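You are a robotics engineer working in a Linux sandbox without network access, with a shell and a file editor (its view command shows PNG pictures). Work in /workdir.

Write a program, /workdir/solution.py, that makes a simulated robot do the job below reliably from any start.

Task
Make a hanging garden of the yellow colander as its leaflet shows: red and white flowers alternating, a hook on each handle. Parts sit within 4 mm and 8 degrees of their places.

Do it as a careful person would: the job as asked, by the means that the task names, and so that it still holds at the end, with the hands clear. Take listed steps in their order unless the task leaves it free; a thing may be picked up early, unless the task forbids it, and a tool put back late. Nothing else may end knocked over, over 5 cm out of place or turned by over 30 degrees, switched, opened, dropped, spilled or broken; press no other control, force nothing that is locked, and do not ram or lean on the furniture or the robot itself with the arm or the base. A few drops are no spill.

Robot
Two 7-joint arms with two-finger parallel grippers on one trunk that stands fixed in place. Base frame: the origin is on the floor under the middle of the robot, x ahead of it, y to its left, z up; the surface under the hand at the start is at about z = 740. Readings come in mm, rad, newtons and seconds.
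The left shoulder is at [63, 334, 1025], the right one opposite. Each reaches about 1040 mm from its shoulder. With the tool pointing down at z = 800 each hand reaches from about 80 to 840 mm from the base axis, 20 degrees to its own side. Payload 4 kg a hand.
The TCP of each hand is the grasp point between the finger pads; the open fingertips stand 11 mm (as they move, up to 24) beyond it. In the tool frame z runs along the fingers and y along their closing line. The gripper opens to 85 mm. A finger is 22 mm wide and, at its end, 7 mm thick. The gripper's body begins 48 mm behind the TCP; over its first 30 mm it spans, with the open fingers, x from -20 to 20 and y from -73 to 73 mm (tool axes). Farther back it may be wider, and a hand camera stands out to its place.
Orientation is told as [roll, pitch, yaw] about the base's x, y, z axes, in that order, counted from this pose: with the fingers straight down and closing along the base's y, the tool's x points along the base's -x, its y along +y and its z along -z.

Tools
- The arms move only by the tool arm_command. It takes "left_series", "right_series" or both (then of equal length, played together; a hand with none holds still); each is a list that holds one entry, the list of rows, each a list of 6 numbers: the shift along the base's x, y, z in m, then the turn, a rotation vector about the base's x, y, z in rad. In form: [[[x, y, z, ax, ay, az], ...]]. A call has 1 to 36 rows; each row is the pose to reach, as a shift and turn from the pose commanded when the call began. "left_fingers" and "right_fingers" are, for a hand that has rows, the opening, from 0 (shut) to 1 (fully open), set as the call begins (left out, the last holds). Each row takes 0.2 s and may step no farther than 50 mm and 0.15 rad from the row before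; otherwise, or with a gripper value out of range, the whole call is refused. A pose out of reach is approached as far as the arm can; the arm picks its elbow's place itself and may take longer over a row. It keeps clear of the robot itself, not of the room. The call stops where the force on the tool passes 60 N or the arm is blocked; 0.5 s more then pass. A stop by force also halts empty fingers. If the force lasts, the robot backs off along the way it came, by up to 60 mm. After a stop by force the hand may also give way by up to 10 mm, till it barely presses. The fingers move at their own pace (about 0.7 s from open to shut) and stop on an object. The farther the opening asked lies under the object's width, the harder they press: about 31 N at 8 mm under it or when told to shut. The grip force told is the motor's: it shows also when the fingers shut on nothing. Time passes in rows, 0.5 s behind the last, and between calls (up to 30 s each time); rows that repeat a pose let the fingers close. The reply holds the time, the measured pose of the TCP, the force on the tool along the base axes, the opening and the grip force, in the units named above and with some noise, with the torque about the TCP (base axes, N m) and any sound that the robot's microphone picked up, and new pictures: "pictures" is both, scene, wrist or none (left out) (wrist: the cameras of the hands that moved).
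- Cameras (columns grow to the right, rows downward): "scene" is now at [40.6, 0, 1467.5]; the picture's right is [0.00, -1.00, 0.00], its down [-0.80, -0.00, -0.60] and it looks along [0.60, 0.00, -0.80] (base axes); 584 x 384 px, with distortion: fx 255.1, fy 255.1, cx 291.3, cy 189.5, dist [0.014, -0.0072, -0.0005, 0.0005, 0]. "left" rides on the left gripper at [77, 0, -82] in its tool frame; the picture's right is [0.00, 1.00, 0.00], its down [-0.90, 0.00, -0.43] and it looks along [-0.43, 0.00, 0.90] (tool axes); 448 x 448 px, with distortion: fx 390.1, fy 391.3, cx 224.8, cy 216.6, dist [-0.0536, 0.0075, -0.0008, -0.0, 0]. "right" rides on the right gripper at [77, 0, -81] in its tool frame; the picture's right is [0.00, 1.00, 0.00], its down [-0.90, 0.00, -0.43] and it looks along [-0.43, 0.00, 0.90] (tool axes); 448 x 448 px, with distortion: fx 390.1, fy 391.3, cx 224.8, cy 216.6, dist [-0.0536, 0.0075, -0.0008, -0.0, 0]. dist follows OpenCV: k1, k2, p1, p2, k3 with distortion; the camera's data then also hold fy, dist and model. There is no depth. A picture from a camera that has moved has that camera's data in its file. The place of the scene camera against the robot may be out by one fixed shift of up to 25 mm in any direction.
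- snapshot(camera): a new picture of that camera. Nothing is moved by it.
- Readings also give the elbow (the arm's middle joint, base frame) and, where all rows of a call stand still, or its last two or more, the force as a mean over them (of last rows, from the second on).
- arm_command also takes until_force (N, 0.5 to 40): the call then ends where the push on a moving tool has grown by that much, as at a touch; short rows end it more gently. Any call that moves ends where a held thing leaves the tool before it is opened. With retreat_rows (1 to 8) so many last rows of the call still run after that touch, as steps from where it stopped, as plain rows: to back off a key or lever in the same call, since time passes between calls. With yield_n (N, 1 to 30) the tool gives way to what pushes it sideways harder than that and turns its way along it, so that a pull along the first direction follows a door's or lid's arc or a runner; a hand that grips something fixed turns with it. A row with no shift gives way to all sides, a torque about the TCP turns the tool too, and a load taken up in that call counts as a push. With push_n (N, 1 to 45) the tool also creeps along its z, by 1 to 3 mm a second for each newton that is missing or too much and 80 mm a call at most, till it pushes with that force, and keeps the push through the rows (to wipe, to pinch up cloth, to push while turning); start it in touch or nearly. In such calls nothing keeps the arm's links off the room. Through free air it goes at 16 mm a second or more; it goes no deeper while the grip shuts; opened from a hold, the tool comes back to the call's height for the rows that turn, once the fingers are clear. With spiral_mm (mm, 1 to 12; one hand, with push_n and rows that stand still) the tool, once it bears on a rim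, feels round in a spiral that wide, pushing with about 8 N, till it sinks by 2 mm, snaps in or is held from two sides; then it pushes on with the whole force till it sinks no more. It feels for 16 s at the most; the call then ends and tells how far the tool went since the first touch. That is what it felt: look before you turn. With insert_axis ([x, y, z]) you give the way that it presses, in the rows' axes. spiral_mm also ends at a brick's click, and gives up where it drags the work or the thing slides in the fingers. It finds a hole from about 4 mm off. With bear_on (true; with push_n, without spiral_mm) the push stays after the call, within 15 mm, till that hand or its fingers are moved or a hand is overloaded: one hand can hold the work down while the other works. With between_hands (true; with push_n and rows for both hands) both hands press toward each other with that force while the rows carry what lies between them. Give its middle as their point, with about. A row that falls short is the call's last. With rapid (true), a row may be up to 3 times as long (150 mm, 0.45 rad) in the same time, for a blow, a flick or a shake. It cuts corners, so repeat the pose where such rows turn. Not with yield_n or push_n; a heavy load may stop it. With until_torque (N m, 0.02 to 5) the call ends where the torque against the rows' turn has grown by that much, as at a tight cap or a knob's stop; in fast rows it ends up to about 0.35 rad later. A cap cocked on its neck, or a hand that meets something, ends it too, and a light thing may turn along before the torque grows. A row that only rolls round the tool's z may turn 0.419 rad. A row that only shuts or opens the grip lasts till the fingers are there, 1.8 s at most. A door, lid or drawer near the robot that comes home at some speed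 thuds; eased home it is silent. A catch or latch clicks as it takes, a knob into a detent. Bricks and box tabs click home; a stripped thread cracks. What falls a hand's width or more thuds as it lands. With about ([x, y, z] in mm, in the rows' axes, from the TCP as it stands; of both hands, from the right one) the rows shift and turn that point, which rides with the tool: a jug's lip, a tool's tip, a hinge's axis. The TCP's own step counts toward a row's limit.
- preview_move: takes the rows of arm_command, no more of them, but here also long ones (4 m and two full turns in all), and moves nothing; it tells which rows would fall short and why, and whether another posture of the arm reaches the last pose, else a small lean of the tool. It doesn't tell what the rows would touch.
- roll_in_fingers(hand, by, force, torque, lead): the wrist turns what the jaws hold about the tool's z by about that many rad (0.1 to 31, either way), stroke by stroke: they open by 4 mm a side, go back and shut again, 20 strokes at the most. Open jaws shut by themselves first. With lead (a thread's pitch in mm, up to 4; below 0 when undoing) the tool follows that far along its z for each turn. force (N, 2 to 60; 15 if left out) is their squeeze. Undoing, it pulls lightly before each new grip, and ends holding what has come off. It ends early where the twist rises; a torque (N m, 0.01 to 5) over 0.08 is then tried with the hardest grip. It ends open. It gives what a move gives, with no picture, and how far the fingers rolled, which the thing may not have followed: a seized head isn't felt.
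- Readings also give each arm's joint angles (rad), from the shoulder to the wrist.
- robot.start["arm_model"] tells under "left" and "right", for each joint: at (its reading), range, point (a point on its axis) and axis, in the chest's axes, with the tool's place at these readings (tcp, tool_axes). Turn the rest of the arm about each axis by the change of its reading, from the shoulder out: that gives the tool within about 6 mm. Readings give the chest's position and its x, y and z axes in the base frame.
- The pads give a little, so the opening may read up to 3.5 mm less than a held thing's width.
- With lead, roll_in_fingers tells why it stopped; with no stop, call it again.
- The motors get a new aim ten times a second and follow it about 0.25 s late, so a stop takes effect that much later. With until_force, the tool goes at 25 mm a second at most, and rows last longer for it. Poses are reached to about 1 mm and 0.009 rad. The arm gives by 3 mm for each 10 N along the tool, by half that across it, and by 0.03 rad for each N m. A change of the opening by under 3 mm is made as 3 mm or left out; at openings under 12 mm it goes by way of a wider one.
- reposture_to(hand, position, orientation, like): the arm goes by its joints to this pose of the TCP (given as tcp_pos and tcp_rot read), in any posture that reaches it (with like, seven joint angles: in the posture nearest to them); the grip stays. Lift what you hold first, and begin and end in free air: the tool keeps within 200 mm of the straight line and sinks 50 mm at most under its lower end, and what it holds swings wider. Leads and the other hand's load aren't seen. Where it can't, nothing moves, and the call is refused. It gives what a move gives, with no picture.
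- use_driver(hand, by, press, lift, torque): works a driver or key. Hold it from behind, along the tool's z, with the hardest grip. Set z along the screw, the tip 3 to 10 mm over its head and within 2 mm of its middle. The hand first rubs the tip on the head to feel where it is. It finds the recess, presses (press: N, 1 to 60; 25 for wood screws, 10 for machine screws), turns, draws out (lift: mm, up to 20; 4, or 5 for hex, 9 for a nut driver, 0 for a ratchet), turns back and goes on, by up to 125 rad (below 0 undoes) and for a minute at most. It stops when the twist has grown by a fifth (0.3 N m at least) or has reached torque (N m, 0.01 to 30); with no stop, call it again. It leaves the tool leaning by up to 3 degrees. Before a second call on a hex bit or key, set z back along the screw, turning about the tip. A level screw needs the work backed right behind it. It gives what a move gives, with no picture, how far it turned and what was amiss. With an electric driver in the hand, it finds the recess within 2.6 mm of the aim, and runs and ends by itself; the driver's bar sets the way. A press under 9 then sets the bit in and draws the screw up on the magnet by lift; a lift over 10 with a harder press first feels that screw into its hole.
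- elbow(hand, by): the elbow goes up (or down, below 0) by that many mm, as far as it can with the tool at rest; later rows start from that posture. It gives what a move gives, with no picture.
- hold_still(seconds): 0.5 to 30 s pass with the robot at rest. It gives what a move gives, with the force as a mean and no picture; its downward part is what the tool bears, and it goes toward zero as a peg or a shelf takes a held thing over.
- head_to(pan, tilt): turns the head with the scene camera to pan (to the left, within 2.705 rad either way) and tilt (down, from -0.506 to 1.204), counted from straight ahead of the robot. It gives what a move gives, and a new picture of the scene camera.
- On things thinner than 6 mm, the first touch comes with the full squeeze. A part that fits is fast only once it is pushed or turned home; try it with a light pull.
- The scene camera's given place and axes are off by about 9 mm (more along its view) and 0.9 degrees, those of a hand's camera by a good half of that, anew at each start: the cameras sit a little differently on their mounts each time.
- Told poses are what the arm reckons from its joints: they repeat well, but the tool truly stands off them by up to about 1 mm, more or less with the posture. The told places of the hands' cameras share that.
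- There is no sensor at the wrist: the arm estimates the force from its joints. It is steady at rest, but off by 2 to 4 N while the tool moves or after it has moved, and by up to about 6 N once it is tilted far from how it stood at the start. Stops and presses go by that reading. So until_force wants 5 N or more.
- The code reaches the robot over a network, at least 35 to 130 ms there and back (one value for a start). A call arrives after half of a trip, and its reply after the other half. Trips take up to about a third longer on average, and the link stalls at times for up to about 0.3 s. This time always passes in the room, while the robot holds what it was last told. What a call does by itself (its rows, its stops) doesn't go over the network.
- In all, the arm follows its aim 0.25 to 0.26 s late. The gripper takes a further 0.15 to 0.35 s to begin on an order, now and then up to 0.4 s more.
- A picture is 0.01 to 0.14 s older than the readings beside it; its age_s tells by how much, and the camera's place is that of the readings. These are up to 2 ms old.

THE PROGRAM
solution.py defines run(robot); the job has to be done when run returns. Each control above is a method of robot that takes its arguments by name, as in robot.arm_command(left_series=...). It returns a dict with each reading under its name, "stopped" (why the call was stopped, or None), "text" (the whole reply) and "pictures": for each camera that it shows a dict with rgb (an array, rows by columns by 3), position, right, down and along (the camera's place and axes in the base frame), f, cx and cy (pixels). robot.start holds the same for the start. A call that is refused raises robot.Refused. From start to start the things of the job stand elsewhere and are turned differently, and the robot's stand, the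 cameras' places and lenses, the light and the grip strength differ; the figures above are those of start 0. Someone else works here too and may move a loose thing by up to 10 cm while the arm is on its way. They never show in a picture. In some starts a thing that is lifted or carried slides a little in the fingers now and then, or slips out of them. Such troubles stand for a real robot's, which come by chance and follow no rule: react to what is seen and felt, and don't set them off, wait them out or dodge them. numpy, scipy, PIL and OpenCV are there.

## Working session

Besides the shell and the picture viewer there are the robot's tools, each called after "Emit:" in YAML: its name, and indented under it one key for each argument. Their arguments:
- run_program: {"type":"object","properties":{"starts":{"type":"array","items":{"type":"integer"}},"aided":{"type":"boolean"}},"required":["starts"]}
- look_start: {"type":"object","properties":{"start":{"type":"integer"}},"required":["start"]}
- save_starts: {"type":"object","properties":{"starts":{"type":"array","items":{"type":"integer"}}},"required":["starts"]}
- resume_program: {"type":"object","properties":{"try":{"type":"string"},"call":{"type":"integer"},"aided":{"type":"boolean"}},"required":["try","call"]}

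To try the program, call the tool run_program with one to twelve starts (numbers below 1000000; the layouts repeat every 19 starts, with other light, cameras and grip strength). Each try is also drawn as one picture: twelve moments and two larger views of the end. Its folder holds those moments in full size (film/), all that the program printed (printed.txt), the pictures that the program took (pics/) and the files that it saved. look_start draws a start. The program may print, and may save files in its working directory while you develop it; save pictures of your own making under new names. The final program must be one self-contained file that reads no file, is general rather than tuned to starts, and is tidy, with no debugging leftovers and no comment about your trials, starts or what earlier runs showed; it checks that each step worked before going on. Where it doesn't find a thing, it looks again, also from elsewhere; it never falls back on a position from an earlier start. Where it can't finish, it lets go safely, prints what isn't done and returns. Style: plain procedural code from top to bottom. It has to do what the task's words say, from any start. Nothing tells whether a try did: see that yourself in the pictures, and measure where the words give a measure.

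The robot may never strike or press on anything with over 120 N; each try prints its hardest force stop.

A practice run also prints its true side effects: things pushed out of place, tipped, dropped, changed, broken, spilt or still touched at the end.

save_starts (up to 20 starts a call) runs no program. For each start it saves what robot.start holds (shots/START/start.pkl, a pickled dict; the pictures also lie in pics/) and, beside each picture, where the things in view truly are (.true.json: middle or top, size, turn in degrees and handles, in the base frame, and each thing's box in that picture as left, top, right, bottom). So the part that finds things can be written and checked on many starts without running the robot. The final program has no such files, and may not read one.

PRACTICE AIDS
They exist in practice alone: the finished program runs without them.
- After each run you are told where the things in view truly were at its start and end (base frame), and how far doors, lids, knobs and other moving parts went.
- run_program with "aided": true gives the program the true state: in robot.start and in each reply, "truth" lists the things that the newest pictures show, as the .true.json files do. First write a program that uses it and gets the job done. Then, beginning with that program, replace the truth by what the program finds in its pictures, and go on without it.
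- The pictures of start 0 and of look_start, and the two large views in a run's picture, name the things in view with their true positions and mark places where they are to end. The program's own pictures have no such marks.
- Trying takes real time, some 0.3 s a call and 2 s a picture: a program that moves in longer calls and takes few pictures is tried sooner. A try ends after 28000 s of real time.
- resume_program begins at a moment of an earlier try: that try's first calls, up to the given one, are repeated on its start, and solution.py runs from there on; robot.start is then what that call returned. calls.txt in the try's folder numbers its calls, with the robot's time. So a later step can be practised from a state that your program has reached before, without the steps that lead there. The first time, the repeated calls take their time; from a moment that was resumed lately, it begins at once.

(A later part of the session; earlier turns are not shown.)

```bash
cd /workdir; cat dev/b_camera.py dev/d_parts.py
```

```text
# ---------------------------------------------------------------- cameras

def camera_of(picture, mount):
    """A picture with its camera's place, corrected by the measured error of the mount."""
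    axes = Rotation.from_matrix(np.array([picture["right"], picture["down"], picture["along"]]).T).as_matrix()
    lens = np.array([[picture["f"], 0, picture["cx"]], [0, picture["fy"], picture["cy"]], [0, 0, 1.0]])
    return SimpleNamespace(at=picture["position"] + axes @ mount[:3], lens=lens, picture=picture,
                           axes=axes @ Rotation.from_rotvec(mount[3:]).as_matrix(),
                           dist=np.array(picture["dist"], float), rgb=picture["rgb"])


def snapshot(hand):
    return develop(rig.robot.snapshot(camera=hand)["pictures"][hand], hand)


def develop(picture, hand):
    """A hand camera's picture with its brightness, its tint against the table's grey, and its edges."""
    cam = camera_of(picture, rig.mount[hand])
    cam.hand = hand
    smooth = cv2.GaussianBlur(cam.rgb.astype(np.float32), (0, 0), 1.0) + 8
    cam.bright = smooth.mean(2)
    cam.tint = (np.log(smooth[..., [0, 2]] / smooth[..., [1]]) - rig.grey[hand]).astype(np.float32)
    dx, dy = (cv2.Sobel(np.sqrt(smooth), -1, *order) * 100 for order in ((1, 0), (0, 1)))
    on_edge = cv2.Canny(dx.astype(np.int16), dy.astype(np.int16), 110, 170, L2gradient=True) > 0
    doubled = on_edge * np.minimum(np.hypot(dx, dy).max(2) / 300, 1) * np.exp(1j * np.angle(((dx + 1j * dy) ** 2).sum(2)))
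    cam.edges = np.dstack([doubled.real, doubled.imag]).astype(np.float32)
    return cam


def project(cam, points):
    local = (np.asarray(points, float) - cam.at) @ cam.axes
    x, y = np.moveaxis(np.clip(local[..., :2] / np.maximum(local[..., 2:], 1.0), -1.6, 1.6), -1, 0)
    k1, k2, p1, p2, k3 = cam.dist
    r2 = x * x + y * y
    gain = 1 + r2 * (k1 + r2 * (k2 + r2 * k3))
    bent = np.stack([x * gain + 2 * p1 * x * y + p2 * (r2 + 2 * x * x),
                     y * gain + 2 * p2 * x * y + p1 * (r2 + 2 * y * y)], -1)
    return bent * np.diag(cam.lens)[:2] + cam.lens[:2, 2]


def unproject(cam, pixels, height):
    """Where the rays of pixels reach a height."""
    flat = cv2.undistortPoints(np.asarray(pixels, float).reshape(-1, 1, 2), cam.lens, cam.dist).reshape(-1, 2)
    rays = np.c_[flat, np.ones(len(flat))] @ cam.axes.T
    return cam.at + rays * ((height - cam.at[2]) / np.minimum(rays[:, 2], -0.05))[:, None]


def sample(image, pixels):
    count = pixels.size // 2
    grid = np.resize(pixels.astype(np.float32), (count // 1024 + 1, 1024, 2))
    values = cv2.remap(image.astype(np.float32), grid, None, cv2.INTER_LINEAR, borderMode=cv2.BORDER_CONSTANT)
    return values.reshape(grid.size // 2, -1)[:count].reshape(pixels.shape[:-1] + image.shape[2:])


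def blobs(mask, least=1):
    """Masks of the connected parts of a mask, the largest first."""
    count, labels, stats, _ = cv2.connectedComponentsWithStats(mask.astype(np.uint8))
    order = sorted(range(1, count), key=lambda i: -stats[i, 4])
    return [labels == i for i in order if stats[i, 4] >= least]


def middle_of(mask):
    return np.argwhere(mask).mean(0)[::-1]


def ring(radius, height, centre=(0.0, 0.0), count=24):
    angles = np.arange(count) * 2 * np.pi / count
    return np.c_[centre[0] + radius * np.cos(angles), centre[1] + radius * np.sin(angles), np.full(count, height)]


def lines(corners, count=12):
    return np.array([np.linspace(a, b, count + 2)[1:-1] for a, b in zip(corners, corners[1:])])


def lattice(*ranges):
    return np.stack(np.meshgrid(*ranges, indexing="ij"), -1).reshape(-1, len(ranges))


def posed(curves, places, turns):
    """Copies of some curves at several places, each turned by its rotation vector."""
    turned = curves.reshape(-1, 3) @ Rotation.from_rotvec(turns).as_matrix().transpose(0, 2, 1)
    return (turned + places[:, None]).reshape((-1,) + curves.shape)


def agreement(cam, curves, slack):
    """For each set of curves, the share that runs along edges of the picture, give or take some mm."""
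    pixels = project(cam, curves)
    blur = max(0.8, slack * cam.lens[0, 0] / np.linalg.norm(curves.reshape(-1, 3).mean(0) - cam.at))
    field = cv2.GaussianBlur(cam.edges, (0, 0), blur) * blur * 2.3
    field /= np.maximum(1, np.linalg.norm(field, axis=2, keepdims=True))
    dx, dy = np.moveaxis(np.gradient(pixels, axis=-2), -1, 0)
    seen = sample(field, pixels)
    return ((seen[..., 0] * (dy * dy - dx * dx) - seen[..., 1] * 2 * dx * dy) / (dx * dx + dy * dy + 1e-9)).mean((-1, -2))


def mark_wires(cam, behind=None):
    """Mark what differs from a picture of the background, or else from its own surroundings."""
    behind = cv2.medianBlur(cam.rgb, 23) if behind is None else behind.rgb
    change = np.log((cv2.GaussianBlur(cam.rgb, (0, 0), 0.8) + 30.0) / (cv2.GaussianBlur(behind, (0, 0), 0.8) + 30.0))
    cam.wires = np.clip(np.linalg.norm(change - np.median(change, (0, 1)), axis=2) / 0.19 - 0.3, 0, 1).astype(np.float32)
    return cam


def wire_agreement(cam, curves, slack):
    """For each set of curves, how well they follow a marked wire that is free on both its sides."""
    scale = cam.lens[0, 0] / np.linalg.norm(curves.reshape(-1, 3).mean(0) - cam.at)
    field, pixels = cv2.GaussianBlur(cam.wires, (0, 0), max(slack, 0.7) * scale), project(cam, curves)
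    across = np.gradient(pixels, axis=-2)[..., ::-1] * (1, -1)
    across *= (3.4 + slack) * scale / (np.linalg.norm(across, axis=-1, keepdims=True) + 1e-9)
    return (sample(field, pixels) - (sample(field, pixels + across) + sample(field, pixels - across)) / 2).mean((-1, -2))


def fit_edges(cams, curves_at, start, steps, slack, measure=agreement):
    """Search ever finer grids of parameters for the curves that lie best on the pictures' edges."""
    best, offsets = np.array(start, float), lattice(*[np.arange(-2, 3)] * len(start)) * steps
    while True:
        scores = np.mean([measure(cam, curves_at(best + offsets), max(slack, 0.45)) for cam in cams], 0)
        best = best + offsets[scores.argmax()]
        if slack < 0.15:
            return best, scores.max()
        offsets, slack = offsets * 0.55, slack * 0.55


def fit_pose(cam, curves, place, axes, pivot, freedoms, slack, measure=agreement):
    """Fit a thing's pose by steps along some freedoms, each a shift and a turn about a pivot."""
    def poses_at(steps):
        motion = steps @ np.array(freedoms)
        turns = Rotation.from_rotvec(motion[:, 3:])
        return pivot + turns.apply(place - pivot) + motion[:, :3], (turns * Rotation.from_matrix(axes)).as_rotvec()

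    steps, score = fit_edges([cam], lambda p: posed(curves, *poses_at(p)), np.zeros(len(freedoms)), 1, slack, measure)
    places, turns = poses_at(steps[None])
    return places[0], Rotation.from_rotvec(turns[0]).as_matrix(), score


def shift(vector):
    return np.append(vector, np.zeros(3))


def twist(vector):
    return np.append(np.zeros(3), vector)

# ---------------------------------------------------------------- the parts, and finding them

def rectangle(half_length, half_width, height, middle=0.0):
    return lines(np.array([(middle + x * half_length, y * half_width, height)
                           for x, y in ((1, 1), (-1, 1), (-1, -1), (1, -1), (1, 1))]), 24)


def thrice(points):
    return np.array([points @ turn(k * 2 * np.pi / 3).T for k in range(3)])


# Seen from above, a part has an outline of edges and a face of its tint, maybe beside darker spots.
# It is gripped at the height "grip" with the fingertips no lower than "low"; "jaws" are its width,
# the opening to come with and the opening to ask for. Its foot ends "seat" over the table.
HOLES = np.array([77.5 * level(np.pi / 6 + k * np.pi / 3) for k in range(6)])
FLOWER = dict(radius=25, height=96, period=2 * np.pi / 3, least=0.4, outline=thrice(ring(12.1, 87, (11.7, 0), 42)[np.r_[-12:12]]),
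              face=thrice(ring(6, 90, (12, 0), 8)).reshape(-1, 3), grip=70, low=55, jaws=(46, 64, 44), seat=94)
NEEDED = {"pad": 1, "disc": 1, "cup": 1, "pot": 6, "red": 3, "white": 3, "stopper": 1, "block": 1}
PARTS = {kind: SimpleNamespace(**{"period": 0.0, "dark": None, "fallen": None, "part": kind, **fields}) for kind, fields in {
    "pad": dict(radius=27, height=20, outline=np.array([ring(27, 20)]), least=0.45, face=ring(17, 20),
                tint=(-0.61, -0.10), spread=(0.3, 0.22), grip=13, low=5, jaws=(54, 72, 41), seat=32),
    "disc": dict(radius=115, height=22, period=np.pi / 3, least=0.4,
                 outline=np.array([ring(114.7, 6.5), ring(26, 22), ring(20.7, 22)] + [ring(24.5, 6.5, hole) for hole in HOLES]),
                 face=np.vstack([ring(42, 6.5, count=12), ring(108, 6.5, count=12)]), tint=(0.25, -0.24),
                 spread=(0.13, 0.13), grip=18, low=9, jaws=(52, 72, 44), seat=124),
    "cup": dict(radius=25, height=80, outline=np.array([ring(25, 80), ring(15.8, 80)]), least=0.52, face=ring(20.3, 80),
                dark=ring(9, 80, count=8), tint=(0.03, -0.08), spread=(0.1, 0.14), grip=73, low=63, jaws=(50, 68, 41), seat=84),
    "pot": dict(radius=28, height=54, outline=np.array([ring(28.2, 54), ring(23.7, 54)]), least=0.45, face=ring(25, 54),
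                tint=(0.5, -0.18), spread=(0.17, 0.14), grip=51, low=41, jaws=(55, 72, 46), seat=90),
    "red": dict(FLOWER, tint=(1.15, 0.26), spread=(0.45, 0.3)),
    "white": dict(FLOWER, tint=(-0.03, 0.04), spread=(0.14, 0.16), dark=thrice(ring(2, 74, (-20, 0), 3)).reshape(-1, 3)),
    "stopper": dict(radius=24, height=33, outline=np.array([ring(23.3, 11), ring(7.8, 33)]), least=0.38, face=ring(15, 11),
                    tint=(-0.47, 0.42), spread=(0.3, 0.22), grip=25, low=14, jaws=(16, 40, 8), seat=155),
    "block": dict(radius=67, height=57, period=np.pi, least=0.38, face=lattice(np.linspace(-55, 55, 8), [-11, 11], [24]),
                  outline=np.vstack([rectangle(65, 18, 24), rectangle(13, 2.7, 24, 32.5)[::2], rectangle(13, 2.7, 24, -32.5)[::2]]),
                  tint=(0.3, -0.3), spread=(0.19, 0.25)),
}.items()}


def flanks(*corners):
    """Both flanks of a round part between pairs of (radius, height) corners."""
    return np.array([lines(np.array([(0, side * r, z) for r, z in pair]), 24)[0] for pair in corners for side in (1, -1)])


def arch(radius, height):
    return ring(radius, height, count=48)[None, 12:36]


def add_fallen(name, kind, tilt, held, profile, outline, face, dark=None, least=0.45):
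    """Enter a way in which a part comes to rest after a fall: tilted toward x, with its height "held" over the origin."""
    axes = Rotation.from_rotvec([0, tilt, 0]).as_matrix()
    body = np.vstack([ring(r, z, count=16) for r, z in np.vstack(lines(np.array(profile, float), 3).tolist() + [profile])])
    foot = -np.array([held * np.sin(tilt), 0, (body @ axes.T)[:, 2].min()])
    body, outline, face, dark = (None if points is None else points @ axes.T + foot for points in (body, outline, face, dark))
    grip = foot[2] + held * np.cos(tilt)
    PARTS[name] = SimpleNamespace(**dict(
        vars(PARTS[kind]), fallen=SimpleNamespace(tilt=tilt, foot=foot, axes=axes, body=body), period=2 * np.pi,
        height=body[:, 2].max(), outline=outline, face=face, dark=dark, least=least, grip=grip, low=max(grip - 13, 3)))


add_fallen("lying cup", "cup", 1.48, 70, [(19.5, 0), (19.5, 62), (25, 63), (25, 80)],
           np.vstack([flanks([(19.5, 2), (19.5, 60)], [(25, 63), (25, 80)]), arch(19, 0), arch(25, 80)]),
           lattice([-12], [-9, 0, 9], np.linspace(8, 72, 6)), lattice([0], [-30, 30], [10, 30, 50]), 0.47)
add_fallen("lying pot", "pot", 1.32, 44, [(17, 0), (23.5, 40), (28, 40), (28, 54)],
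           np.vstack([flanks([(17, 0), (23.5, 38)], [(28, 41), (28, 54)]), arch(17, 0), arch(28, 54)]),
           lattice([-10], [-10, 0, 10], np.linspace(8, 48, 6)), None, 0.42)
add_fallen("upturned pot", "pot", np.pi, 47, [(17, 0), (23.5, 40), (28, 40), (28, 54)],
           np.array([ring(17, 0), ring(28, 40)]), np.vstack([ring(11, 0, count=12), ring(23, 40, count=12)]), None, 0.5)
add_fallen("lying stopper", "stopper", 2.27, 10, [(15, 0), (23.3, 9), (23.3, 11), (8, 12), (8, 33)],
           np.array([ring(23.3, 9), ring(15, 0)]), ring(10, 0), None, 0.38)
PARTS["lying stopper"].jaws = (47, 64, 38)
BLOOMS = [ring(9.5, 0, (87, side * 11), 36)[:, [2, 1, 0]] - (7, 0, 0) for side in (1, -1)]
for colour in ("red", "white"):
    add_fallen("lying " + colour, colour, 1.38, 48, [(13, 0), (19.5, 46), (23.5, 52), (23.5, 70), (20, 96)],
               np.vstack([flanks([(13, 2), (19.5, 44)]), arch(13, 0), [BLOOMS[0][np.r_[-5:19]], BLOOMS[1][np.r_[-18:6]]]]),
               lattice([-8], [-14, -11, -8, 8, 11, 14], [84, 87, 90]), lattice([-12], [-9, 0, 9], [55, 65]), 0.3)
    PARTS["lying " + colour].jaws = (45, 64, 41)


def coloured(cam, kind):
    return (np.abs(cam.tint - PARTS[kind].tint) < PARTS[kind].spread).all(2)


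def leafy(cam):
    return (cam.tint[..., 0] < -0.2) & (cam.tint[..., 1] < -0.3)


def standing(curves, poses, foot):
    """Curves at poses given as x, y and, where it matters, yaw."""
    return posed(curves, np.c_[poses[:, :2], np.full(len(poses), foot)], poses[:, 2:].sum(1)[:, None] * UP)


def find_things(kind, cam, foot):
    """Things of a kind that rest at a height, picked by the tint of their face and fitted by their edges."""
    shape, mask = PARTS[kind], coloured(cam, kind)
    if kind.endswith("white"):
        reach = np.ones((int(26000 / (cam.at[2] - foot - 60)) | 1, 1))
        mask &= cv2.dilate(cv2.dilate(cv2.erode(leafy(cam).astype(np.uint8), None), reach), reach.T) > 0
    cell = 6.0 if shape.radius > 50 else 3.0
    spots = unproject(cam, np.vstack([np.argwhere(mask)[::5, ::-1], [[224, 224]]]), foot + shape.face[0, 2])[:, :2]
    spots = np.unique(np.round(spots[np.linalg.norm(spots - cam.at[:2], axis=1) < 900] / cell), axis=0) * cell
    poses = np.vstack([np.c_[spots - (turn(yaw) @ shape.face[0])[:2], np.full(len(spots), yaw)]
                       for yaw in np.arange(0, shape.period + 0.01, 0.8 / cell)])[:, :3 if shape.period else 2]

    def mean_at(image, points):
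        return sample(image, project(cam, standing(points, poses, foot))).mean(1) if len(poses) else np.zeros(0)

    poses = poses[mean_at(mask, shape.face[1::5]) > 0.5]
    poses = poses[mean_at(mask, shape.face) > 0.7]
    if shape.dark is not None:
        poses = poses[mean_at(cam.bright, shape.face) > 1.3 * mean_at(cam.bright, shape.dark)]
    if kind in ("lying red", "lying white"):
        poses = poses[mean_at(leafy(cam), shape.dark) > 0.3]
    found = []
    scores = agreement(cam, standing(shape.outline, poses, foot), cell / 2) if len(poses) else []
    while len(poses) and scores.max() > 0.45 * shape.least:
        near = np.linalg.norm(poses[:, :2] - poses[scores.argmax(), :2], axis=1) < 1.5 * shape.radius
        starts = poses[near][np.argsort(-scores[near])[:12 if shape.fallen else 1:2]]
        pose, score = max((fit_edges([cam], lambda p: standing(shape.outline, p, foot), start,
                                     [cell / 2, cell / 2, 0.3 / cell][:len(start)], cell / 3) for start in starts),
                          key=lambda fit: fit[1])
        if score > shape.least:
            found.append(SimpleNamespace(kind=kind, at=np.array([*pose[:2], foot]), yaw=pose[2:].sum(), score=score))
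        poses, scores = poses[~near], scores[~near]
    return found


def leaflet_points(across, heights):
    """Points on the leaflet's sloping board, from the middle of its foot."""
    return np.stack(np.broadcast_arrays(0.56 * np.asarray(heights), across, heights), -1)


def find_leaflet(cam):
    """Points all over the leaflet's stand, or None if it is not in the picture."""
    corners = leaflet_points([-211, -211, 0, 211, 211, 0, -211], [0, 266, 266, 266, 0, 0, 0])
    curves = np.vstack([lines(corners), lines(leaflet_points(0, [10, 240]))]
                       + [lines(leaflet_points([-202, 0, 202], height)) for height in (85, 163, 240)])
    poses = lattice(np.arange(640, 900, 8), np.arange(-400, 500, 12), np.arange(-0.3, 0.31, 0.05))
    scores = agreement(cam, standing(curves[:, ::2], poses, rig.table), 4)
    pose, score = max((fit_edges([cam], lambda p: standing(curves, p, rig.table), start, [3, 5, 0.02], 2.5)
                       for start in poses[np.argsort(-scores)[:60:4]]), key=lambda fit: fit[1])
    if score < 0.3:
        return None
    board = leaflet_points(*lattice(np.linspace(-212, 212, 31), np.linspace(0, 266, 23)).T)
    sides = lattice(np.linspace(0, 196, 15), [-212, 212], np.linspace(0, 266, 20))
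    return standing(np.vstack([board, sides[sides[:, 0] >= 0.56 * sides[:, 2]]]), pose[None], rig.table)[0]
```

```bash
cd /workdir; cat dev/g_hooks.py
```

```text
# ---------------------------------------------------------------- hooks: where they are, and how to hold them

def half_hook(radius):
    """A curve round one loop and down to the middle of the hook."""
    arc = np.array([(radius * np.cos(angle), 0, radius * np.sin(angle)) for angle in np.linspace(-0.1, np.pi + 0.73, 21)])
    return np.vstack([arc, arc[-1] + np.outer(np.arange(1, 6) / 5, (7.45, 0, -8.33))])


def hook_grip(heading, lean, width, aside, depth):
    """A hook's pose in the tool's frame, given the hand's attitude in the hook's frame."""
    return SimpleNamespace(foot=np.array([aside, 0, fingertip(width) - depth]), axes=tool_axes(heading, lean).T,
                           width=width, lean=lean)


# A hook's frame lies at the centre of the loop that is held, with x toward that loop's tip and z away from the
# other loop. It is hung with the back of the loop pinched, which leaves the eye free. Where it stands too far
# off for that, or lies flat, the fingers span the loop instead, and the other hand takes it over.
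HOOK = np.array([half_hook(10), -half_hook(10) - 30 * UP])
HOOK_TOP = np.array([half_hook(radius) for radius in (10, 8, 12)])
HOOK_EDGES = np.array([end * (half_hook(radius) + 15 * UP) for radius in (8, 12) for end in (1, -1)])
OTHER_END = np.diag([-1.0, 1.0, -1.0])
PINCHES = [hook_grip(np.arccos(side), side * lean, 4, side * 15.5, 4) for side in (1, -1) for lean in np.arange(-1.4, 0.61, 0.1)]
SPANS = [hook_grip(side * np.pi / 2, lean, 24, 0, depth) for side in (1, -1)
         for lean, depth in ((1.3, 7), (np.pi / 2, 2.3), (-np.pi / 2, 2.3))]
LEANS = np.arange(-2.1, 2.11, 0.1)
PARTS["hook"] = SimpleNamespace(part="hook", radius=40, jaws=(24, 42, 15), fallen=SimpleNamespace(body=HOOK.reshape(-1, 3)))


def holding(grip, loop, axes):
    """The pose of a hand that has a hook in a grip, when the hook has a given pose."""
    tool = axes @ grip.axes.T
    return (loop - tool @ grip.foot, *attitude_of(tool))


def backed(pose, distance):
    """A hand's pose drawn back along its fingers."""
    return (pose[0] - distance * tool_axes(*pose[1:])[:, 2], *pose[1:])


def merit_of(hand, pose, points, lift, opening=22):
    return best_attitude(hand, lambda h, t: pose[0], [pose[1:]], points, opening, lift)[0]


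def on_handle(side, outside=0.0, above=0.0):
    """The pose of an upright hook whose loop is centred on a handle's bar, or stands off from there."""
    out = job.yaw + side * np.pi
    return job.at + (136.6 + outside) * level(out) + (126 + above) * UP, turn(out + np.pi)


def hanging_merits(hand, grips, side):
    points, (bar, axes) = obstacles(), on_handle(side)
    points = points[(points[:, 2] > bar[2] + 14) | (np.linalg.norm((points - bar)[:, :2], axis=1) > 70)]
    return np.array([merit_of(hand, holding(grip, bar, axes), points, 45)
                     if grip.width < 10 and reaches(hand, *holding(grip, *on_handle(side, 22, 60))) else -np.inf for grip in grips])


def plan_hook(hooks, side):
    """The hook, hand and grip that suit both the hook's place and the handle, or at least its place."""
    plans, points = [], obstacles(job.block)
    for hand in SHOULDER:
        for grip, hanging in zip(PINCHES + SPANS, hanging_merits(hand, PINCHES + SPANS, side)):
            for hook in hooks:
                pos, heading, lean = pose = holding(grip, hook.at, hook.axes)
                lowest = pos[2] - fingertip(grip.width) * np.cos(lean) - 11 * abs(np.sin(lean))
                if abs((hook.axes @ grip.axes[1])[2]) < 0.1 and lowest > hook.floor:
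                    merit = merit_of(hand, pose, points, 35, grip.width + 18)
                    plans += [(merit + max(hanging, -5) - 5 * abs(lean), hook, hand, grip)] * int(merit > 0)
    if not plans:
        raise RuntimeError("no hook was found within reach")
    return max(plans, key=lambda plan: plan[0])[1:]


def top_agreement(cam, curves, slack):
    """How well a picture shows a hook's top, both as a marked wire and by its two edges."""
    return (wire_agreement(cam, curves[:, :1], slack) + agreement(cam, curves[:, 1:], 0.7 * slack)) / 2


def hooks_in_block(cam, block):
    """The hooks that a picture from the side shows in the block's slots, upright or tipped over."""
    hooks, tips = [], np.arange(-1.2, 1.21, 0.1)
    outline = standing(PARTS["block"].outline, np.array([(*block.at[:2], block.yaw)]), rig.table)[0]
    for pivot in block.at + 15 * UP + np.outer([32.5, -32.5], level(block.yaw)):
        turns = Rotation.from_euler("ZY", lattice([block.yaw, block.yaw + np.pi], tips))
        curves = posed(HOOK_TOP + 30 * UP, np.tile(pivot, (len(turns), 1)), turns.as_rotvec())
        best, fits = top_agreement(cam, curves, 2.0).reshape(2, -1).argmax(1), []
        for axes in turns.as_matrix().reshape(2, -1, 3, 3)[[0, 1, 0, 1], [*best, len(tips) // 2, len(tips) // 2]]:
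            along = level(bearing(axes[:, 0]))
            fits.append(fit_pose(cam, HOOK_TOP, pivot + 30 * axes[:, 2], axes, pivot,
                                 [shift(0.3 * along), twist(0.02 * along), twist(0.03 * axes[:, 1])], 0.8, top_agreement))
        place, axes, score = max(fits, key=lambda fit: fit[2] + 0.1 * fit[1][2, 2])
        heading, tip, _ = Rotation.from_matrix(axes).as_euler("ZYX")
        log('  slot', (place - pivot) @ turn(heading), tip, [f[2] for f in fits], true('hook', pivot + 30 * UP))  #DEV
        if score > 0.21 + 0.1 * abs(tip):
            axes = Rotation.from_euler("ZY", [block.yaw + np.pi * (np.cos(heading - block.yaw) < 0), tip]).as_matrix()
            loop = place - axes[:, 1] * ((place - pivot) @ axes[:, 1])
            hooks.append(SimpleNamespace(at=loop, axes=axes, floor=rig.table + 27, marks=outline - loop))
    return hooks


def read_block(leans):
    """Look at the block from the side, at the best of some leans, and return the hooks in it."""
    for least in (0.38, 0.3, 0.22, 0.15):
        look_for("block", job.block.at if job.block else job.at)
        if not loose("block"):
            break
        block = job.block = loose("block")[0]
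        target, points, choices = block.at + 35 * UP, obstacles(), []
        for hand, lean in [(hand, lean) for hand in SHOULDER for lean in leans]:
            heading = outward(hand, target) + wrap(block.yaw + np.pi / 2 - outward(hand, target), np.pi)
            pos = target - tool_axes(heading, lean) @ (CAMERA_AT + CAMERA_ALONG * 230)
            choices.append((merit_of(hand, (pos, heading, lean), points, 100, 85) + 20 * lean, hand, heading, lean))
        _, hand, heading, lean = max(choices)
        cam = mark_wires(view(hand, target, 230, heading - outward(hand, target), lean))
        place, axes, score = fit_pose(cam, PARTS["block"].outline, block.at, turn(block.yaw), block.at,
                                      [shift((2, 0, 0)), shift((0, 2, 0)), twist(0.02 * UP)], 1.8)
        log('  block', hand, lean, place - block.at, score)  #DEV
        if score > least:
            block.at, block.yaw = place, bearing(axes[:, 0])
            return hooks_in_block(cam, block)
        forget(block)
    return []


def hook_lying(cam):
    """What looks most like a hook flat on the table, as its middle, its axes and a score."""
    pixels = np.argwhere(cam.edges.any(2) & ~silhouettes(cam, [job.leaflet, colander_surface()]))[:, ::-1]
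    spots = np.unique(np.round(unproject(cam, np.vstack([pixels, [[224, 224]]]), rig.table + 2) / 3), axis=0) * (3, 3, 0) + (rig.table + 2) * UP
    spots = np.vstack([spots[(np.abs(spots[:, 0] - 600) < 360) & (spots[:, 1] > rig.wall + 15) & (spots[:, 1] < job.at[1] + 420)], job.at])
    turns = Rotation.from_euler("ZX", lattice(np.arange(0, np.pi, 0.17), [np.pi / 2, -np.pi / 2])).as_matrix()
    starts = [spots[agreement(cam, spots[:, None, None] + (HOOK[:, ::2] + 15 * UP) @ axes.T, 1.5).argmax()] for axes in turns]
    return max((fit_pose(cam, HOOK_EDGES, start, axes, start, [shift((1, 0, 0)), shift((0, 1, 0)), twist(0.04 * UP)], 1.0)
                for start, axes in zip(starts, turns)), key=lambda fit: fit[2])


def find_hooks():
    """The hooks in the block, or else one that has fallen on the table, once for each of its loops."""
    hooks = read_block((1.3, 1.15, 1.0, 0.8)) or read_block((0.9, 0.75))
    around = [("right", *(job.at + 200 * level(angle))[:2], 0, LOOK_DOWN) for angle in AROUND[::9]]
    for stop in sorted(around + SURVEY + CORNERS, key=lambda stop: apart(stop[1:], job.lost_at)):
        if hooks:
            break
        middle, axes, score = hook_lying(survey(*stop))
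        log('  flat hook', middle, score, true('hook', middle))  #DEV
        if score > 0.25:
            middle, axes, score = hook_lying(view(stop[0], middle, 380))
            log('  closer', middle, score, true('hook', middle))  #DEV
        hooks = [SimpleNamespace(at=middle + 15 * end[:, 2], axes=end, floor=rig.table - 2, marks=(HOOK_EDGES - 15 * UP) @ end.T)
                 for end in (axes, axes @ OTHER_END) if score > 0.4]
    return hooks


def grip_hook(hand, grip):
    """Shut the fingers on a hook. If they have it, it becomes the load."""
    width = set_fingers(hand, max(grip.width - 9, 0))
    log('  hook grip', width)  #DEV
    if not 0.8 * grip.width - 1.2 < width < grip.width + 3:
        set_fingers(hand, grip.width + 18)
        return False
    job.load = SimpleNamespace(kind="hook", hand=hand, foot=grip.foot, axes=grip.axes, width=width)
    return True


def take_hook(hook, hand, grip):
    """Grip a hook where it stands or lies, and lift it."""
    goal, heading, lean = holding(grip, hook.at, hook.axes)
    if cross(hand, goal, heading, lean) or move_exactly(hand, within_reach(hand, goal + 50 * UP, heading, lean), heading, lean):
        return
    place, _, score = fit_pose(snapshot(hand), hook.marks, hook.at, np.eye(3), hook.at,
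                               [shift((1, 0, 0)), shift((0, 1, 0)), twist(0.01 * UP)], 1.0)
    log('  close', place - hook.at, score)  #DEV
    if score < 0.22:
        return
    goal = goal + place - hook.at
    set_fingers(hand, grip.width + 18)
    if not move(hand, goal + 25 * UP, heading, lean, until_force=8):
        move_exactly(hand, goal + 25 * UP, heading, lean)
        move(hand, goal, heading, lean, step=5, until_force=8)
        log('  lift', tool_frame(hand)[0] - goal, rig.reading["stopped"])  #DEV
        if tool_frame(hand)[0][2] < goal[2] + 3:
            grip_hook(hand, grip)
    move(hand, goal + 35 * UP, step=8)


# ---------------------------------------------------------------- hooks: from hand to hand, and onto a handle

def hook_held():
    if job.load and rig.reading[job.load.hand + "_opening"] < job.load.width - 2:
        log('  LOST hook')  #DEV
        job.load, job.lost_at = None, tool_frame(job.load.hand)[0]
    return job.load is not None


def meeting_places():
    """Points above the table, beside the colander."""
    places = lattice([-220, 220, -150, 150], [480, 400], [340, 270])[:, [1, 0, 2]] + (0, job.at[1], rig.table)
    return places[(places[:, 1] > -340) & (places[:, 1] < 420)]


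def plan_showing():
    """Poses in which one hand holds the hook flat to the other's camera, if it can be with no garden behind it."""
    load, points = job.load, obstacles()
    hand, side = load.hand, np.sign(SHOULDER[load.hand][1])
    views = [(loop, side * facing) for facing in (np.pi / 2, 1.2, 1.95, 0.8) for loop in meeting_places()]
    for loop, facing in sorted(views, key=lambda view: apart(view[0] + 300 * level(view[1]), job.at) < 260):
        looking = loop - 15 * UP - tool_axes(facing, 1.45) @ (CAMERA_AT + CAMERA_ALONG * 170), facing, 1.45
        if all(merit_of(OTHER[hand], backed(looking, back), points, 0, 85) > 15 for back in (90, 0)):
            choices = [(axes[2, 2] - 0.2 * abs(lean - 0.2) - 0.2 * abs(wrap(heading + 0.8 * side)), holding(load, loop, axes))
                       for heading in facing + AROUND[::9] for lean in LEANS for axes in [tool_axes(heading, lean) @ load.axes]
                       if abs(axes[:, 1] @ level(facing)) > 0.98 and abs(axes[2, 2]) > 0.7]
            for _, showing in sorted(choices, key=lambda choice: -choice[0]):
                if merit_of(hand, showing, points, 75) > 15:
                    return showing, looking
    raise RuntimeError("the hook cannot be shown to the other hand")


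def measure_hook():
    """Show the hook to the other hand's camera, and measure how it sits in the fingers."""
    load, ((pos, *attitude), looking) = job.load, plan_showing()
    hand, other = load.hand, OTHER[load.hand]
    log('  showing', pos, attitude, looking)  #DEV
    if cross(hand, pos + 75 * UP, *attitude, 15, 70) or move(hand, pos + 75 * UP, *attitude) or not hook_held():
        return
    rig.out.add(other)
    set_fingers(other, 85)
    if not (swing(other, *backed(looking, 90)) or move(other, *looking, settle=3)):
        behind = snapshot(other)
        move(hand, pos, *attitude, step=20, settle=3)
        cam, (pos, tool) = mark_wires(snapshot(other), behind), tool_frame(hand)
        loop, axes = pos + tool @ load.foot, tool @ load.axes
        fits = [fit_pose(cam, HOOK, loop, axes @ turn(flip), loop - 15 * axes[:, 2],
                         [shift(2.5 * axes[:, 0]), shift(2.5 * axes[:, 2]), twist(0.08 * axes[:, 1])], 2.0, wire_agreement)
                for flip in (0, np.pi)]
        place, turned, score = max(fits, key=lambda fit: fit[2])
        log('  shown', (place - loop) @ axes, np.degrees(Rotation.from_matrix(axes.T @ turned).as_rotvec()), [f[2] for f in fits], true('hook', loop - 15 * axes[:, 2] - 27 * UP))  #DEV
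        if score > 0.25:
            load.foot, load.axes = (place - pos) @ tool, tool.T @ turned
    back_off(other, 90)


def plan_meeting(side):
    """The grip in which the other hand takes over the hook by its free loop, and the poses of both hands."""
    load, taker, points = job.load, OTHER[job.load.hand], obstacles()
    giver = np.vstack([lattice(np.linspace(x0, x1, 5), np.linspace(-y, y, 7), np.linspace(z0, z1, 7))
                       for x0, x1, y, z0, z1 in hand_boxes(load.width)])
    giver = ((giver - load.foot) @ load.axes + 30 * UP) @ OTHER_END
    rooms = np.array([gap_to_hand(giver @ grip.axes.T + grip.foot, 22) for grip in PINCHES])
    merits = np.maximum(hanging_merits(taker, PINCHES, side), 0) + np.minimum(rooms, 14) - [5 * abs(grip.lean) for grip in PINCHES]
    upright = [axes for axes in (tool_axes(heading, lean) @ load.axes for heading in AROUND for lean in LEANS) if abs(axes[2, 1]) < 0.055]
    for grip in [PINCHES[k] for k in np.argsort(-merits) if rooms[k] > 6]:
        def ease(axes):
            """High where each hand comes from its own side, not from below, and with its camera up."""
            tools = {load.hand: axes @ load.axes.T, taker: axes @ OTHER_END @ grip.axes.T}
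            return (tools["right"][1, 2] - tools["left"][1, 2] - 2 * max(tools["right"][2, 2], tools["left"][2, 2], -0.2)
                    + 0.1 * (tools["right"][2, 0] + tools["left"][2, 0]))

        for axes, loop in [(axes, loop) for axes in sorted(upright, key=ease)[:-25:-1] if ease(axes) > 0.1 for loop in meeting_places()]:
            poses = {load.hand: holding(load, loop, axes), taker: holding(grip, loop - 30 * axes[:, 2], axes @ OTHER_END)}
            if all(merit_of(hand, backed(pose, back), points, 0) > 19 for hand, pose in poses.items() for back in (70, 0)):
                log('hand over', ease(axes), grip.lean, grip.foot, poses['left'], poses['right'])  #DEV
                return grip, poses
    raise RuntimeError("the hook cannot be passed to the other hand")


def hand_over(side):
    giver, taker, width = job.load.hand, OTHER[job.load.hand], job.load.width
    grip, poses = plan_meeting(side)
    park(taker)
    set_fingers(taker, 22)
    if swing(giver, *poses[giver]) or move_exactly(giver, *poses[giver]) or not hook_held():
        return
    rig.out.add(taker)
    if not (swing(taker, *backed(poses[taker], 70)) or move_exactly(taker, *backed(poses[taker], 25), step=15)):
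        move(taker, *poses[taker], step=6, until_force=8)
        log('  met', tool_frame(taker)[0] - poses[taker][0], tool_frame(giver)[0] - poses[giver][0], rig.reading["stopped"])  #DEV
        if np.linalg.norm(tool_frame(taker)[0] - poses[taker][0]) < 3 and grip_hook(taker, grip):
            log('  both', rig.reading["left_contact_force"], rig.reading["right_contact_force"])  #DEV
            set_fingers(giver, width + 18)
    back_off(OTHER[job.load.hand], 70)


def find_handle(cam, side):
    """Shift the colander's place so that a handle lies where a picture shows it. False if it shows none."""
    curves = np.vstack([handle_edges()[:6], RIM[::4] @ turn(-np.pi / 4).T]) @ turn(side * np.pi).T
    place, _, score = fit_pose(cam, curves, job.at, turn(job.yaw), job.at, [shift((1.5, 0, 0)), shift((0, 1.5, 0))], 1.2)
    log('  handle', place - job.at, score, true('colander', place))  #DEV
    job.at = place if score > 0.35 else job.at
    return score > 0.35


def look_at_handle(side):
    """Carry the hook to where the hand's camera sees a handle past the fingers. False if it is not seen there."""
    load = job.load
    high, *attitude = holding(load, *on_handle(side, 0, 125))
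    sight, along = on_handle(side)[0] - high - tool_axes(*attitude) @ CAMERA_AT, tool_axes(*attitude) @ CAMERA_ALONG
    pos = within_reach(load.hand, high + (sight - along * sight[2] / min(along[2], -0.6)) * (1, 1, 0), *attitude)
    stopped = cross(load.hand, pos, *attitude, 15, 70) or move(load.hand, pos, *attitude, settle=3)
    return not stopped and find_handle(snapshot(load.hand), side)


def hang(side):
    """Carry the hook to a handle, thread its loop over the bar and let go. False if it did not get there."""
    load, hand = job.load, job.load.hand
    if not look_at_handle(side) and hook_held():
        refind_colander(OTHER[hand])
        look_at_handle(side)
    if not hook_held():
        return False
    for above in (125, 60, 45):
        pos, *attitude = holding(load, *on_handle(side, 22, above))
        if move(hand, within_reach(hand, pos, *attitude), *attitude, step=20):
            return False
    find_handle(snapshot(hand), side)
    way = [(22, 28), (13.2, 17.8), (3.9, 7.3), (np.clip(16.5 - abs(load.foot[0]), 0.5, 3), -1)]
    move_exactly(hand, *holding(load, *on_handle(side, *way[0])), step=8)
    for k, offset in enumerate(way[1:]):
        if (move(hand, *holding(load, *on_handle(side, *offset)), step=4, until_force=6) and k < 2) or not hook_held():
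            log('  BLOCKED', k, rig.reading[hand + "_contact_force"])  #DEV
            for offset in way[k::-1] + [(22, 45)]:
                move(hand, *holding(load, *on_handle(side, *offset)), step=6)
            return False
        log('  in', rig.reading["stopped"], rig.reading[hand + "_contact_force"])  #DEV
    job.load = None
    return True


def hook_on_handle(cam, side):
    """How far from the middle of a handle a picture shows a hook, or None if it shows none."""
    find_handle(mark_wires(cam), side)
    loop, axes = on_handle(side, 0, -4.25)
    place, _, score = fit_pose(cam, HOOK[:1], loop, axes, loop, [shift(3 * axes[:, 1]), twist(0.05 * UP)], 1.5, wire_agreement)
    log('  hung', (place - loop) @ axes, score, true('hook', loop - 42 * UP))  #DEV
    return apart(place, loop) if score > 0.22 else None


def hook_hangs(side):
    """Whether a look from above, from one side or another, shows a hook on a handle."""
    bar = on_handle(side)[0]
    hand = min(SHOULDER, key=lambda hand: apart(SHOULDER[hand], bar))
    return any(hook_on_handle(view(hand, bar, 260, spin), side) is not None for spin in (0.0, 1.0, -1.0))


def leave_hook(side, grip):
    """Let go of a hung hook and look at it, sliding it to the handle's middle if need be. False if it is not there."""
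    for _ in range(3):
        set_fingers(grip.hand, 18)
        move(grip.hand, *holding(grip, *on_handle(side, 1, 45)), step=10)
        set_fingers(grip.hand, 85)
        off = hook_on_handle(snapshot(grip.hand), side)
        if off is None or off < 2.2:
            break
        set_fingers(grip.hand, 2 * off + 18)
        move(grip.hand, *holding(grip, *on_handle(side, 1, -2)), step=8, until_force=6)
        set_fingers(grip.hand, 0)
    return off is not None or hook_hangs(side)


def hang_hook(side):
    """Bring a hook to one handle, passing it from hand to hand where one grip does not serve all the way."""
    job.lost_at = on_handle(side)[0]
    for _ in range(12):
        if not hook_held():
            for hand in SHOULDER:
                if rig.reading[hand + "_opening"] < 60:
                    set_fingers(hand, 85)
            plan = plan_hook(find_hooks(), side)
            log('hook', side, plan[1], plan[2].lean, plan[2].foot, rig.reading["time_s"])  #DEV
            take_hook(*plan)
            if not job.load:
                job.failures.append((plan[1], *holding(plan[2], plan[0].at, plan[0].axes)))
        if hook_held():
            measure_hook()
        if hook_held():
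            grip = job.load
            if hanging_merits(grip.hand, [grip], side)[0] < 3:
                hand_over(side)
            elif hang(side) and leave_hook(side, grip):
                job.hung.append(side)
                return
    raise RuntimeError("a hook could not be hung")
```

```bash
cd /workdir; cat dev/c_colander.py dev/rec.py; cat mkres2.py bx.sh rs.py; cat exp/body.py
```

```text
# ---------------------------------------------------------------- the colander, and the hand cameras' mounts

RIM = np.vstack([ring(121.2, 130.8, count=96), ring(118.1, 129.3, count=96)]).reshape(8, 24, 3)


def drain_holes():
    """The holes of the colander, with x along its handles and z from the table."""
    half = [(72.2, 6.5, 51.4), (75.3, 17.6, 55.7), (81.8, 6.4, 60.5), (81.7, 23.9, 63.8), (88.3, 12.7, 68.8),
            (89.9, 23.9, 74.0), (95.3, 6.4, 77.8), (97.3, 17.6, 83.5), (101.6, 6.5, 89.3)]
    cluster = np.array([(89.2, 0.0, 68.8)] + [(x, side * y, z) for x, y, z in half for side in (1, -1)])
    bottom = ([np.zeros(3)] + [12.8 * level(k * np.pi / 3) for k in range(6)]
              + [25.3 * level(0.2596 + k * np.pi / 6) for k in range(12)])
    return np.vstack([np.array(bottom) + 29.6 * UP] + [cluster @ turn(0.1526 + k * np.pi / 3).T for k in range(6)])


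def dark_dots(cam):
    bright = cv2.GaussianBlur(cam.rgb[..., :2].astype(np.float32).mean(2), (0, 0), 0.8)
    around = cv2.morphologyEx(bright, cv2.MORPH_CLOSE, cv2.getStructuringElement(cv2.MORPH_ELLIPSE, (19, 19)))
    depth = (around - bright) / np.maximum(around, 50)
    count, labels, stats, _ = cv2.connectedComponentsWithStats(((depth > 0.18) & (around > 70)).astype(np.uint8))
    dots = [i for i in range(1, count) if 4 <= stats[i, 4] <= 220 and max(stats[i, 2:4]) <= 18
            and stats[i, 4] > 0.45 * stats[i, 2] * stats[i, 3]]
    return np.array(ndimage.center_of_mass(np.clip(depth - 0.12, 0, 0.25), labels, dots)).reshape(-1, 2)[:, ::-1]


def vote_for_colander(cam, dots, holes, heights):
    """The place and yaw at which most drain holes fall on dark dots."""
    best, cell = (0, None), 2.5
    for foot in rig.table + np.array(heights):
        seen = np.array([unproject(cam, dots, foot + z)[:, :2] for z in holes[:, 2]])
        for yaw in np.arange(0, np.pi / 3, 0.03):
            origins = (seen - (holes @ turn(yaw).T)[:, None, :2]).reshape(-1, 2)
            corner = np.median(seen[0], axis=0) - 40 * cell
            cells = np.clip((origins - corner) // cell, -4, 83).astype(int) + 4
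            votes = np.bincount(cells @ [88, 1], minlength=88 * 88).reshape(88, 88)[1:-1, 1:-1]
            votes = cv2.GaussianBlur(votes.astype(np.float32), (0, 0), 0.8)
            if votes.max() > best[0]:
                peak = corner + (np.array(np.unravel_index(votes.argmax(), votes.shape)) - 2.5) * cell
                best = (votes.max(), np.array([*peak, foot, 0.0, 0.0, yaw]))
    return best[1]


def spot_colander():
    """Rough place of the largest yellow thing in the head camera."""
    for pan, tilt in ((0.0, 0.95), (0.4, 0.85), (-0.4, 0.85)):
        cam = camera_of(rig.robot.head_to(pan=pan, tilt=tilt)["pictures"]["scene"], np.zeros(6))
        red, green, blue = np.moveaxis(cam.rgb.astype(float), -1, 0)
        yellow = (green > 1.35 * blue + 12) & (green > 0.78 * red) & (red > 0.85 * green)
        for blob in blobs(yellow, least=800)[:1]:
            return unproject(cam, [middle_of(blob)], rig.table + 105)[0] - 105 * UP
    raise RuntimeError("the colander was not found")


def match_holes(cam, dots, pose):
    """Pair drain holes with dark dots, from a rough pose of the colander on."""
    def pixels_at(p):
        return project(cam, drain_holes() @ Rotation.from_euler("xyz", p[3:]).as_matrix().T + p[:3])

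    for limit in (7.0, 4.0, 2.5, 1.5):
        gaps, closest = cKDTree(dots).query(pixels_at(pose))
        good = gaps < limit
        if good.sum() >= 8:
            pose = least_squares(lambda p: (pixels_at(p)[good] - dots[closest[good]]).ravel(), pose,
                                 loss="soft_l1", x_scale="jac").x
    return drain_holes()[good], dots[closest[good]], pose


def fit_drain_holes(cams, mount, known=None):
    """The colander's place and yaw from its holes, or None. With no pose known, the camera's mount is fitted too."""
    free, pairs, start = known is None, [], None
    for cam in cams:
        dots = dark_dots(cam)
        if len(dots) < (50 if free else 10):
            continue
        pose = vote_for_colander(cam, dots, drain_holes(), np.arange(-24, 25, 8) if free else [0])
        pose[5] = pose[5] if start is None else start[3] + wrap(pose[5] - start[3], np.pi / 3)
        holes, seen, fitted = max((match_holes(cam, dots, rough) for rough in ([pose] if free else [known, pose])),
                                  key=lambda match: len(match[0]))
        if len(holes) >= max(50 if free else 10, 0.4 * len(dots)):
            pairs.append((cam.picture, holes, seen))
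            start = (pose if free else fitted)[[0, 1, 2, 5]] if start is None else start
    if len(pairs) < (4 if free else 1):
        return None

    def misses(p):
        """The misses in pixels, and the errors of the mount and of the arm's pose in each picture by their usual sizes."""
        errors = p[4:].reshape(-1, 6)
        mounts = errors[0] + errors[1:] if free else [mount]
        return np.concatenate([(project(camera_of(picture, error), points @ turn(p[3]).T + p[:3]) - dots).ravel()
                               for (picture, points, dots), error in zip(pairs, mounts)]
                              + [np.ravel(errors[:1] * np.repeat([0.04, 30], 3)), np.ravel(errors[1:] * np.repeat([0.4, 150], 3)),
                                 [0 if free else 2 * (p[2] - rig.table)]])

    fit = least_squares(misses, np.append(start, np.zeros(6 * (len(pairs) + 1) * free)), x_scale="jac")
    return (fit.x[:3], fit.x[3], fit.x[4:10]) if fit.fun.std() < 1.5 and np.abs(fit.x[10:]).max(initial=0) < 4 else None


def calibrate(hand):
    """Measure a hand camera's mount and grey on the colander. Returns the colander's place, yaw and pictures."""
    for _ in range(4):
        park("left")
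        park("right")
        middle = spot_colander() + 30 * UP
        side = np.sign(SHOULDER[hand][1])
        cams = [view(hand, middle, distance, side * spin, lean) for distance, spin, lean in
                ((400, 0, 0.44), (290, -1.4, 0.44), (270, -0.5, 0.05), (290, 0, 0.8), (270, 0.6, 0.1), (290, 1.5, 0.44))]
        fit = fit_drain_holes(cams, np.zeros(6))
        if fit:
            colours = np.vstack([cam.rgb[:290:4, ::4].reshape(-1, 3) for cam in cams]) + 8.0
            tints = np.log(colours[:, [0, 2]] / colours[:, [1]])
            rig.grey[hand] = np.median(tints[(np.abs(tints).max(1) < 0.35) & (colours.max(1) < 230)], 0)
            rig.mount[hand] = fit[2]
            return fit[0], fit[1], [develop(cam.picture, hand) for cam in cams]
    raise RuntimeError("the colander could not be measured")


def handle_edges():
    """Both edges of the bar and the legs of each handle, as seen from above."""
    curves = []
    for leg in ([(140.4, 24), (139, 29.5), (135.5, 34), (130, 38), (124, 40.3), (119, 41.7)],
                [(132.8, 23), (132, 25.5), (130.2, 28), (126.5, 31.3), (123, 33.3), (120, 34.7)]):
        bend = np.c_[lines(np.array(leg), 5).reshape(-1, 2)[:24], np.full(24, 126.0)]
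        curves += [bend, bend * (1, -1, 1), lines(bend[:1] * [(1, 1, 1), (1, -1, 1)], 24)[0]]
    return np.vstack([curves, curves @ turn(np.pi).T])


def measure_colander():
    """Calibrate both hands, and find the table's height and the colander with its handles."""
    first = calibrate("right")[0]
    place, yaw, cams = calibrate("left")
    rig.table = (first[2] + place[2]) / 2
    poses = np.array([(*place[:2], yaw + k * np.pi / 3) for k in range(3)])
    scores = sum(agreement(cam, standing(handle_edges(), poses, rig.table), 1.5) for cam in cams)
    job.at, job.yaw = np.array([*place[:2], rig.table]), poses[scores.argmax(), 2]
    log('colander', job.at, np.degrees(job.yaw), scores)  #DEV


# ---- development recorder
import pickle as _pk, traceback as _tb, copy as _cp
_LOG=[]
def _fmt(v):
    if isinstance(v,(float,np.floating)): return '%.2f'%v
    if isinstance(v,np.ndarray): return '['+' '.join('%.1f'%x for x in v.ravel())+']'
    if isinstance(v,(list,tuple)): return '('+', '.join(_fmt(x) for x in v)+')'
    if isinstance(v,SimpleNamespace): return _fmt([(k,x) for k,x in vars(v).items()])
    return str(v)
def log(*a): _LOG.append('%d '%(len(REC.log)-1)+' '.join(_fmt(x) for x in a))
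_NAMES={'pad':'drain pad','disc':'cork','cup':'watering cup','pot':'little clay pot','stopper':'stopper','red':'red fl','white':'white fl','hook':'steel hook','colander':'colander'}
def true(kind,foot,fresh=False):
    T=[r['truth'] for n,k,r in REC.log if r.get('truth')]
    if not T: return ''
    T=[t for t in T[-1] if _NAMES[kind] in t['name']]
    if not T: return 'T none'
    t=min(T,key=lambda t:np.linalg.norm(np.array(t['centre'])-foot-[0,0,t['size'][2]/2]))
    return 'T%s yaw %.0f tilt %d'%(_fmt(np.array([*t['centre'][:2],t['foot_top_z'][0]])-foot),t['yaw'],t['tilt'])
class _Rec:
    def __init__(s,robot):
        s._r=robot; s.start=robot.start; s.Refused=robot.Refused; s.log=[('start',{},robot.start)]; s.states={}
    def __getattr__(s,n):
        f=getattr(s._r,n)
        def g(**k):
            r=f(**k); s.log.append((n,k,r))
            if r.get('stopped') and not k.get('until_force'): log('STOP',n,r['stopped'])
            if n=='snapshot': s.states[len(s.log)-1]=_cp.deepcopy(({a:b for a,b in vars(job).items() if a not in('leaflet','clutter')},{a:b for a,b in vars(rig).items() if a not in ('robot','reading')}))
            return r
        return g
_run=run
def run(robot):
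    global REC
    REC=_Rec(robot)
    try: _run(REC)
    except Exception: print(_tb.format_exc()[-700:])
    finally:
        _pk.dump(REC.log,open('log.pkl','wb')); open('log.txt','w').write('\n'.join(_LOG)+'\n')
        _pk.dump((REC.states,vars(job)),open('states.pkl','wb'))
# builds exp/e7.py: resume from snapshots given as run:call ; body in exp/body.py
import sys,glob,pickle,base64,zlib
from fall import *
ST={}
for a in sys.argv[1:]:
    d,i=a.split(':'); i=int(i); L,S,J=run_of('runs/'+d)
    j,r=S[i]; j=dict(j,leaflet=J['leaflet'].astype(np.float32),clutter=J['clutter'])
    reading_at(L,i); ST[rig.reading['time_s']]=(j,r)
b=base64.b64encode(zlib.compress(pickle.dumps(ST))).decode()
open('exp/e7.py','w').write('''
def run(robot):
    import pickle,base64,zlib
    ST=pickle.loads(zlib.decompress(base64.b64decode("%s")))
    rig.reading=robot.hold_still(seconds=0.5)
    J,R=ST[min(ST,key=lambda t:abs(t-rig.reading["time_s"]))]
    vars(job).update(J); vars(rig).update(R)
    rig.robot=robot
    body()
    park("left"); park("right")
'''%b+open('exp/body.py').read())
print(sorted(ST))
#!/bin/bash
cd /workdir/dev; cat [a-n]_*.py ../exp/$1.py rec.py > ../solution.py; cd ..; python -m py_compile solution.py
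import sys,glob,re
n=sys.argv[1]; pat=sys.argv[2] if len(sys.argv)>2 else r'LOST|STOP|ASIDE|looked|lay|laid|REFUSED|seen None|lying|upturned'
for d in sorted(glob.glob('/workdir/runs/%03d_*'%int(n)),key=lambda d:int(d.split('start')[1])):
    print('==',d.split('/')[-1],'L',int(d.split('start')[1])%19)
    for l in open(d+'/log.txt'):
        if re.search(pat,l) and 'held thing left' not in l: print('  ',l.rstrip()[:int(sys.argv[3]) if len(sys.argv)>3 else 150])

def body():
    job.failures=[]
    for held,shut,wid in ((48,41,45),(48,41,45),(44,40,44),(48,41,45),(48,41,45)):
        add_fallen("lying white", "white", 1.38, held, [(13, 0), (19.5, 46), (23.5, 52), (23.5, 70), (20, 96)],
               np.vstack([flanks([(13, 2), (19.5, 44)]), arch(13, 0), [BLOOMS[0][np.r_[-5:19]], BLOOMS[1][np.r_[-18:6]]]]),
               lattice([-8], [-14, -11, -8, 8, 11, 14], [84, 87, 90]), lattice([-12], [-9, 0, 9], [55, 65]), 0.3)
        PARTS["lying white"].jaws=(wid,64,shut)
        job.loose=[t for t in job.loose if t.kind=='block']
        look_for("white",np.array([450,-134,740.]))
        thing=loose("white")[0]; plan=plan_take(thing); log('TRY',held,shut,thing.kind,plan)
        if pick(thing,plan):
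            h=plan.hand; pos=tool_frame(h)[0]
            move(h,pos+60*UP); snapshot(h); log('lifted',true('white',pos))
            move(h,within_reach(h,pos+120*UP,plan.heading,plan.put_lean),lean=plan.put_lean); snapshot(h); log('turned',true('white',pos),rig.reading[h+'_opening'],rig.reading[h+'_gripper_force'])
            lay_down(plan.lean)
    put_in("white",1)
```

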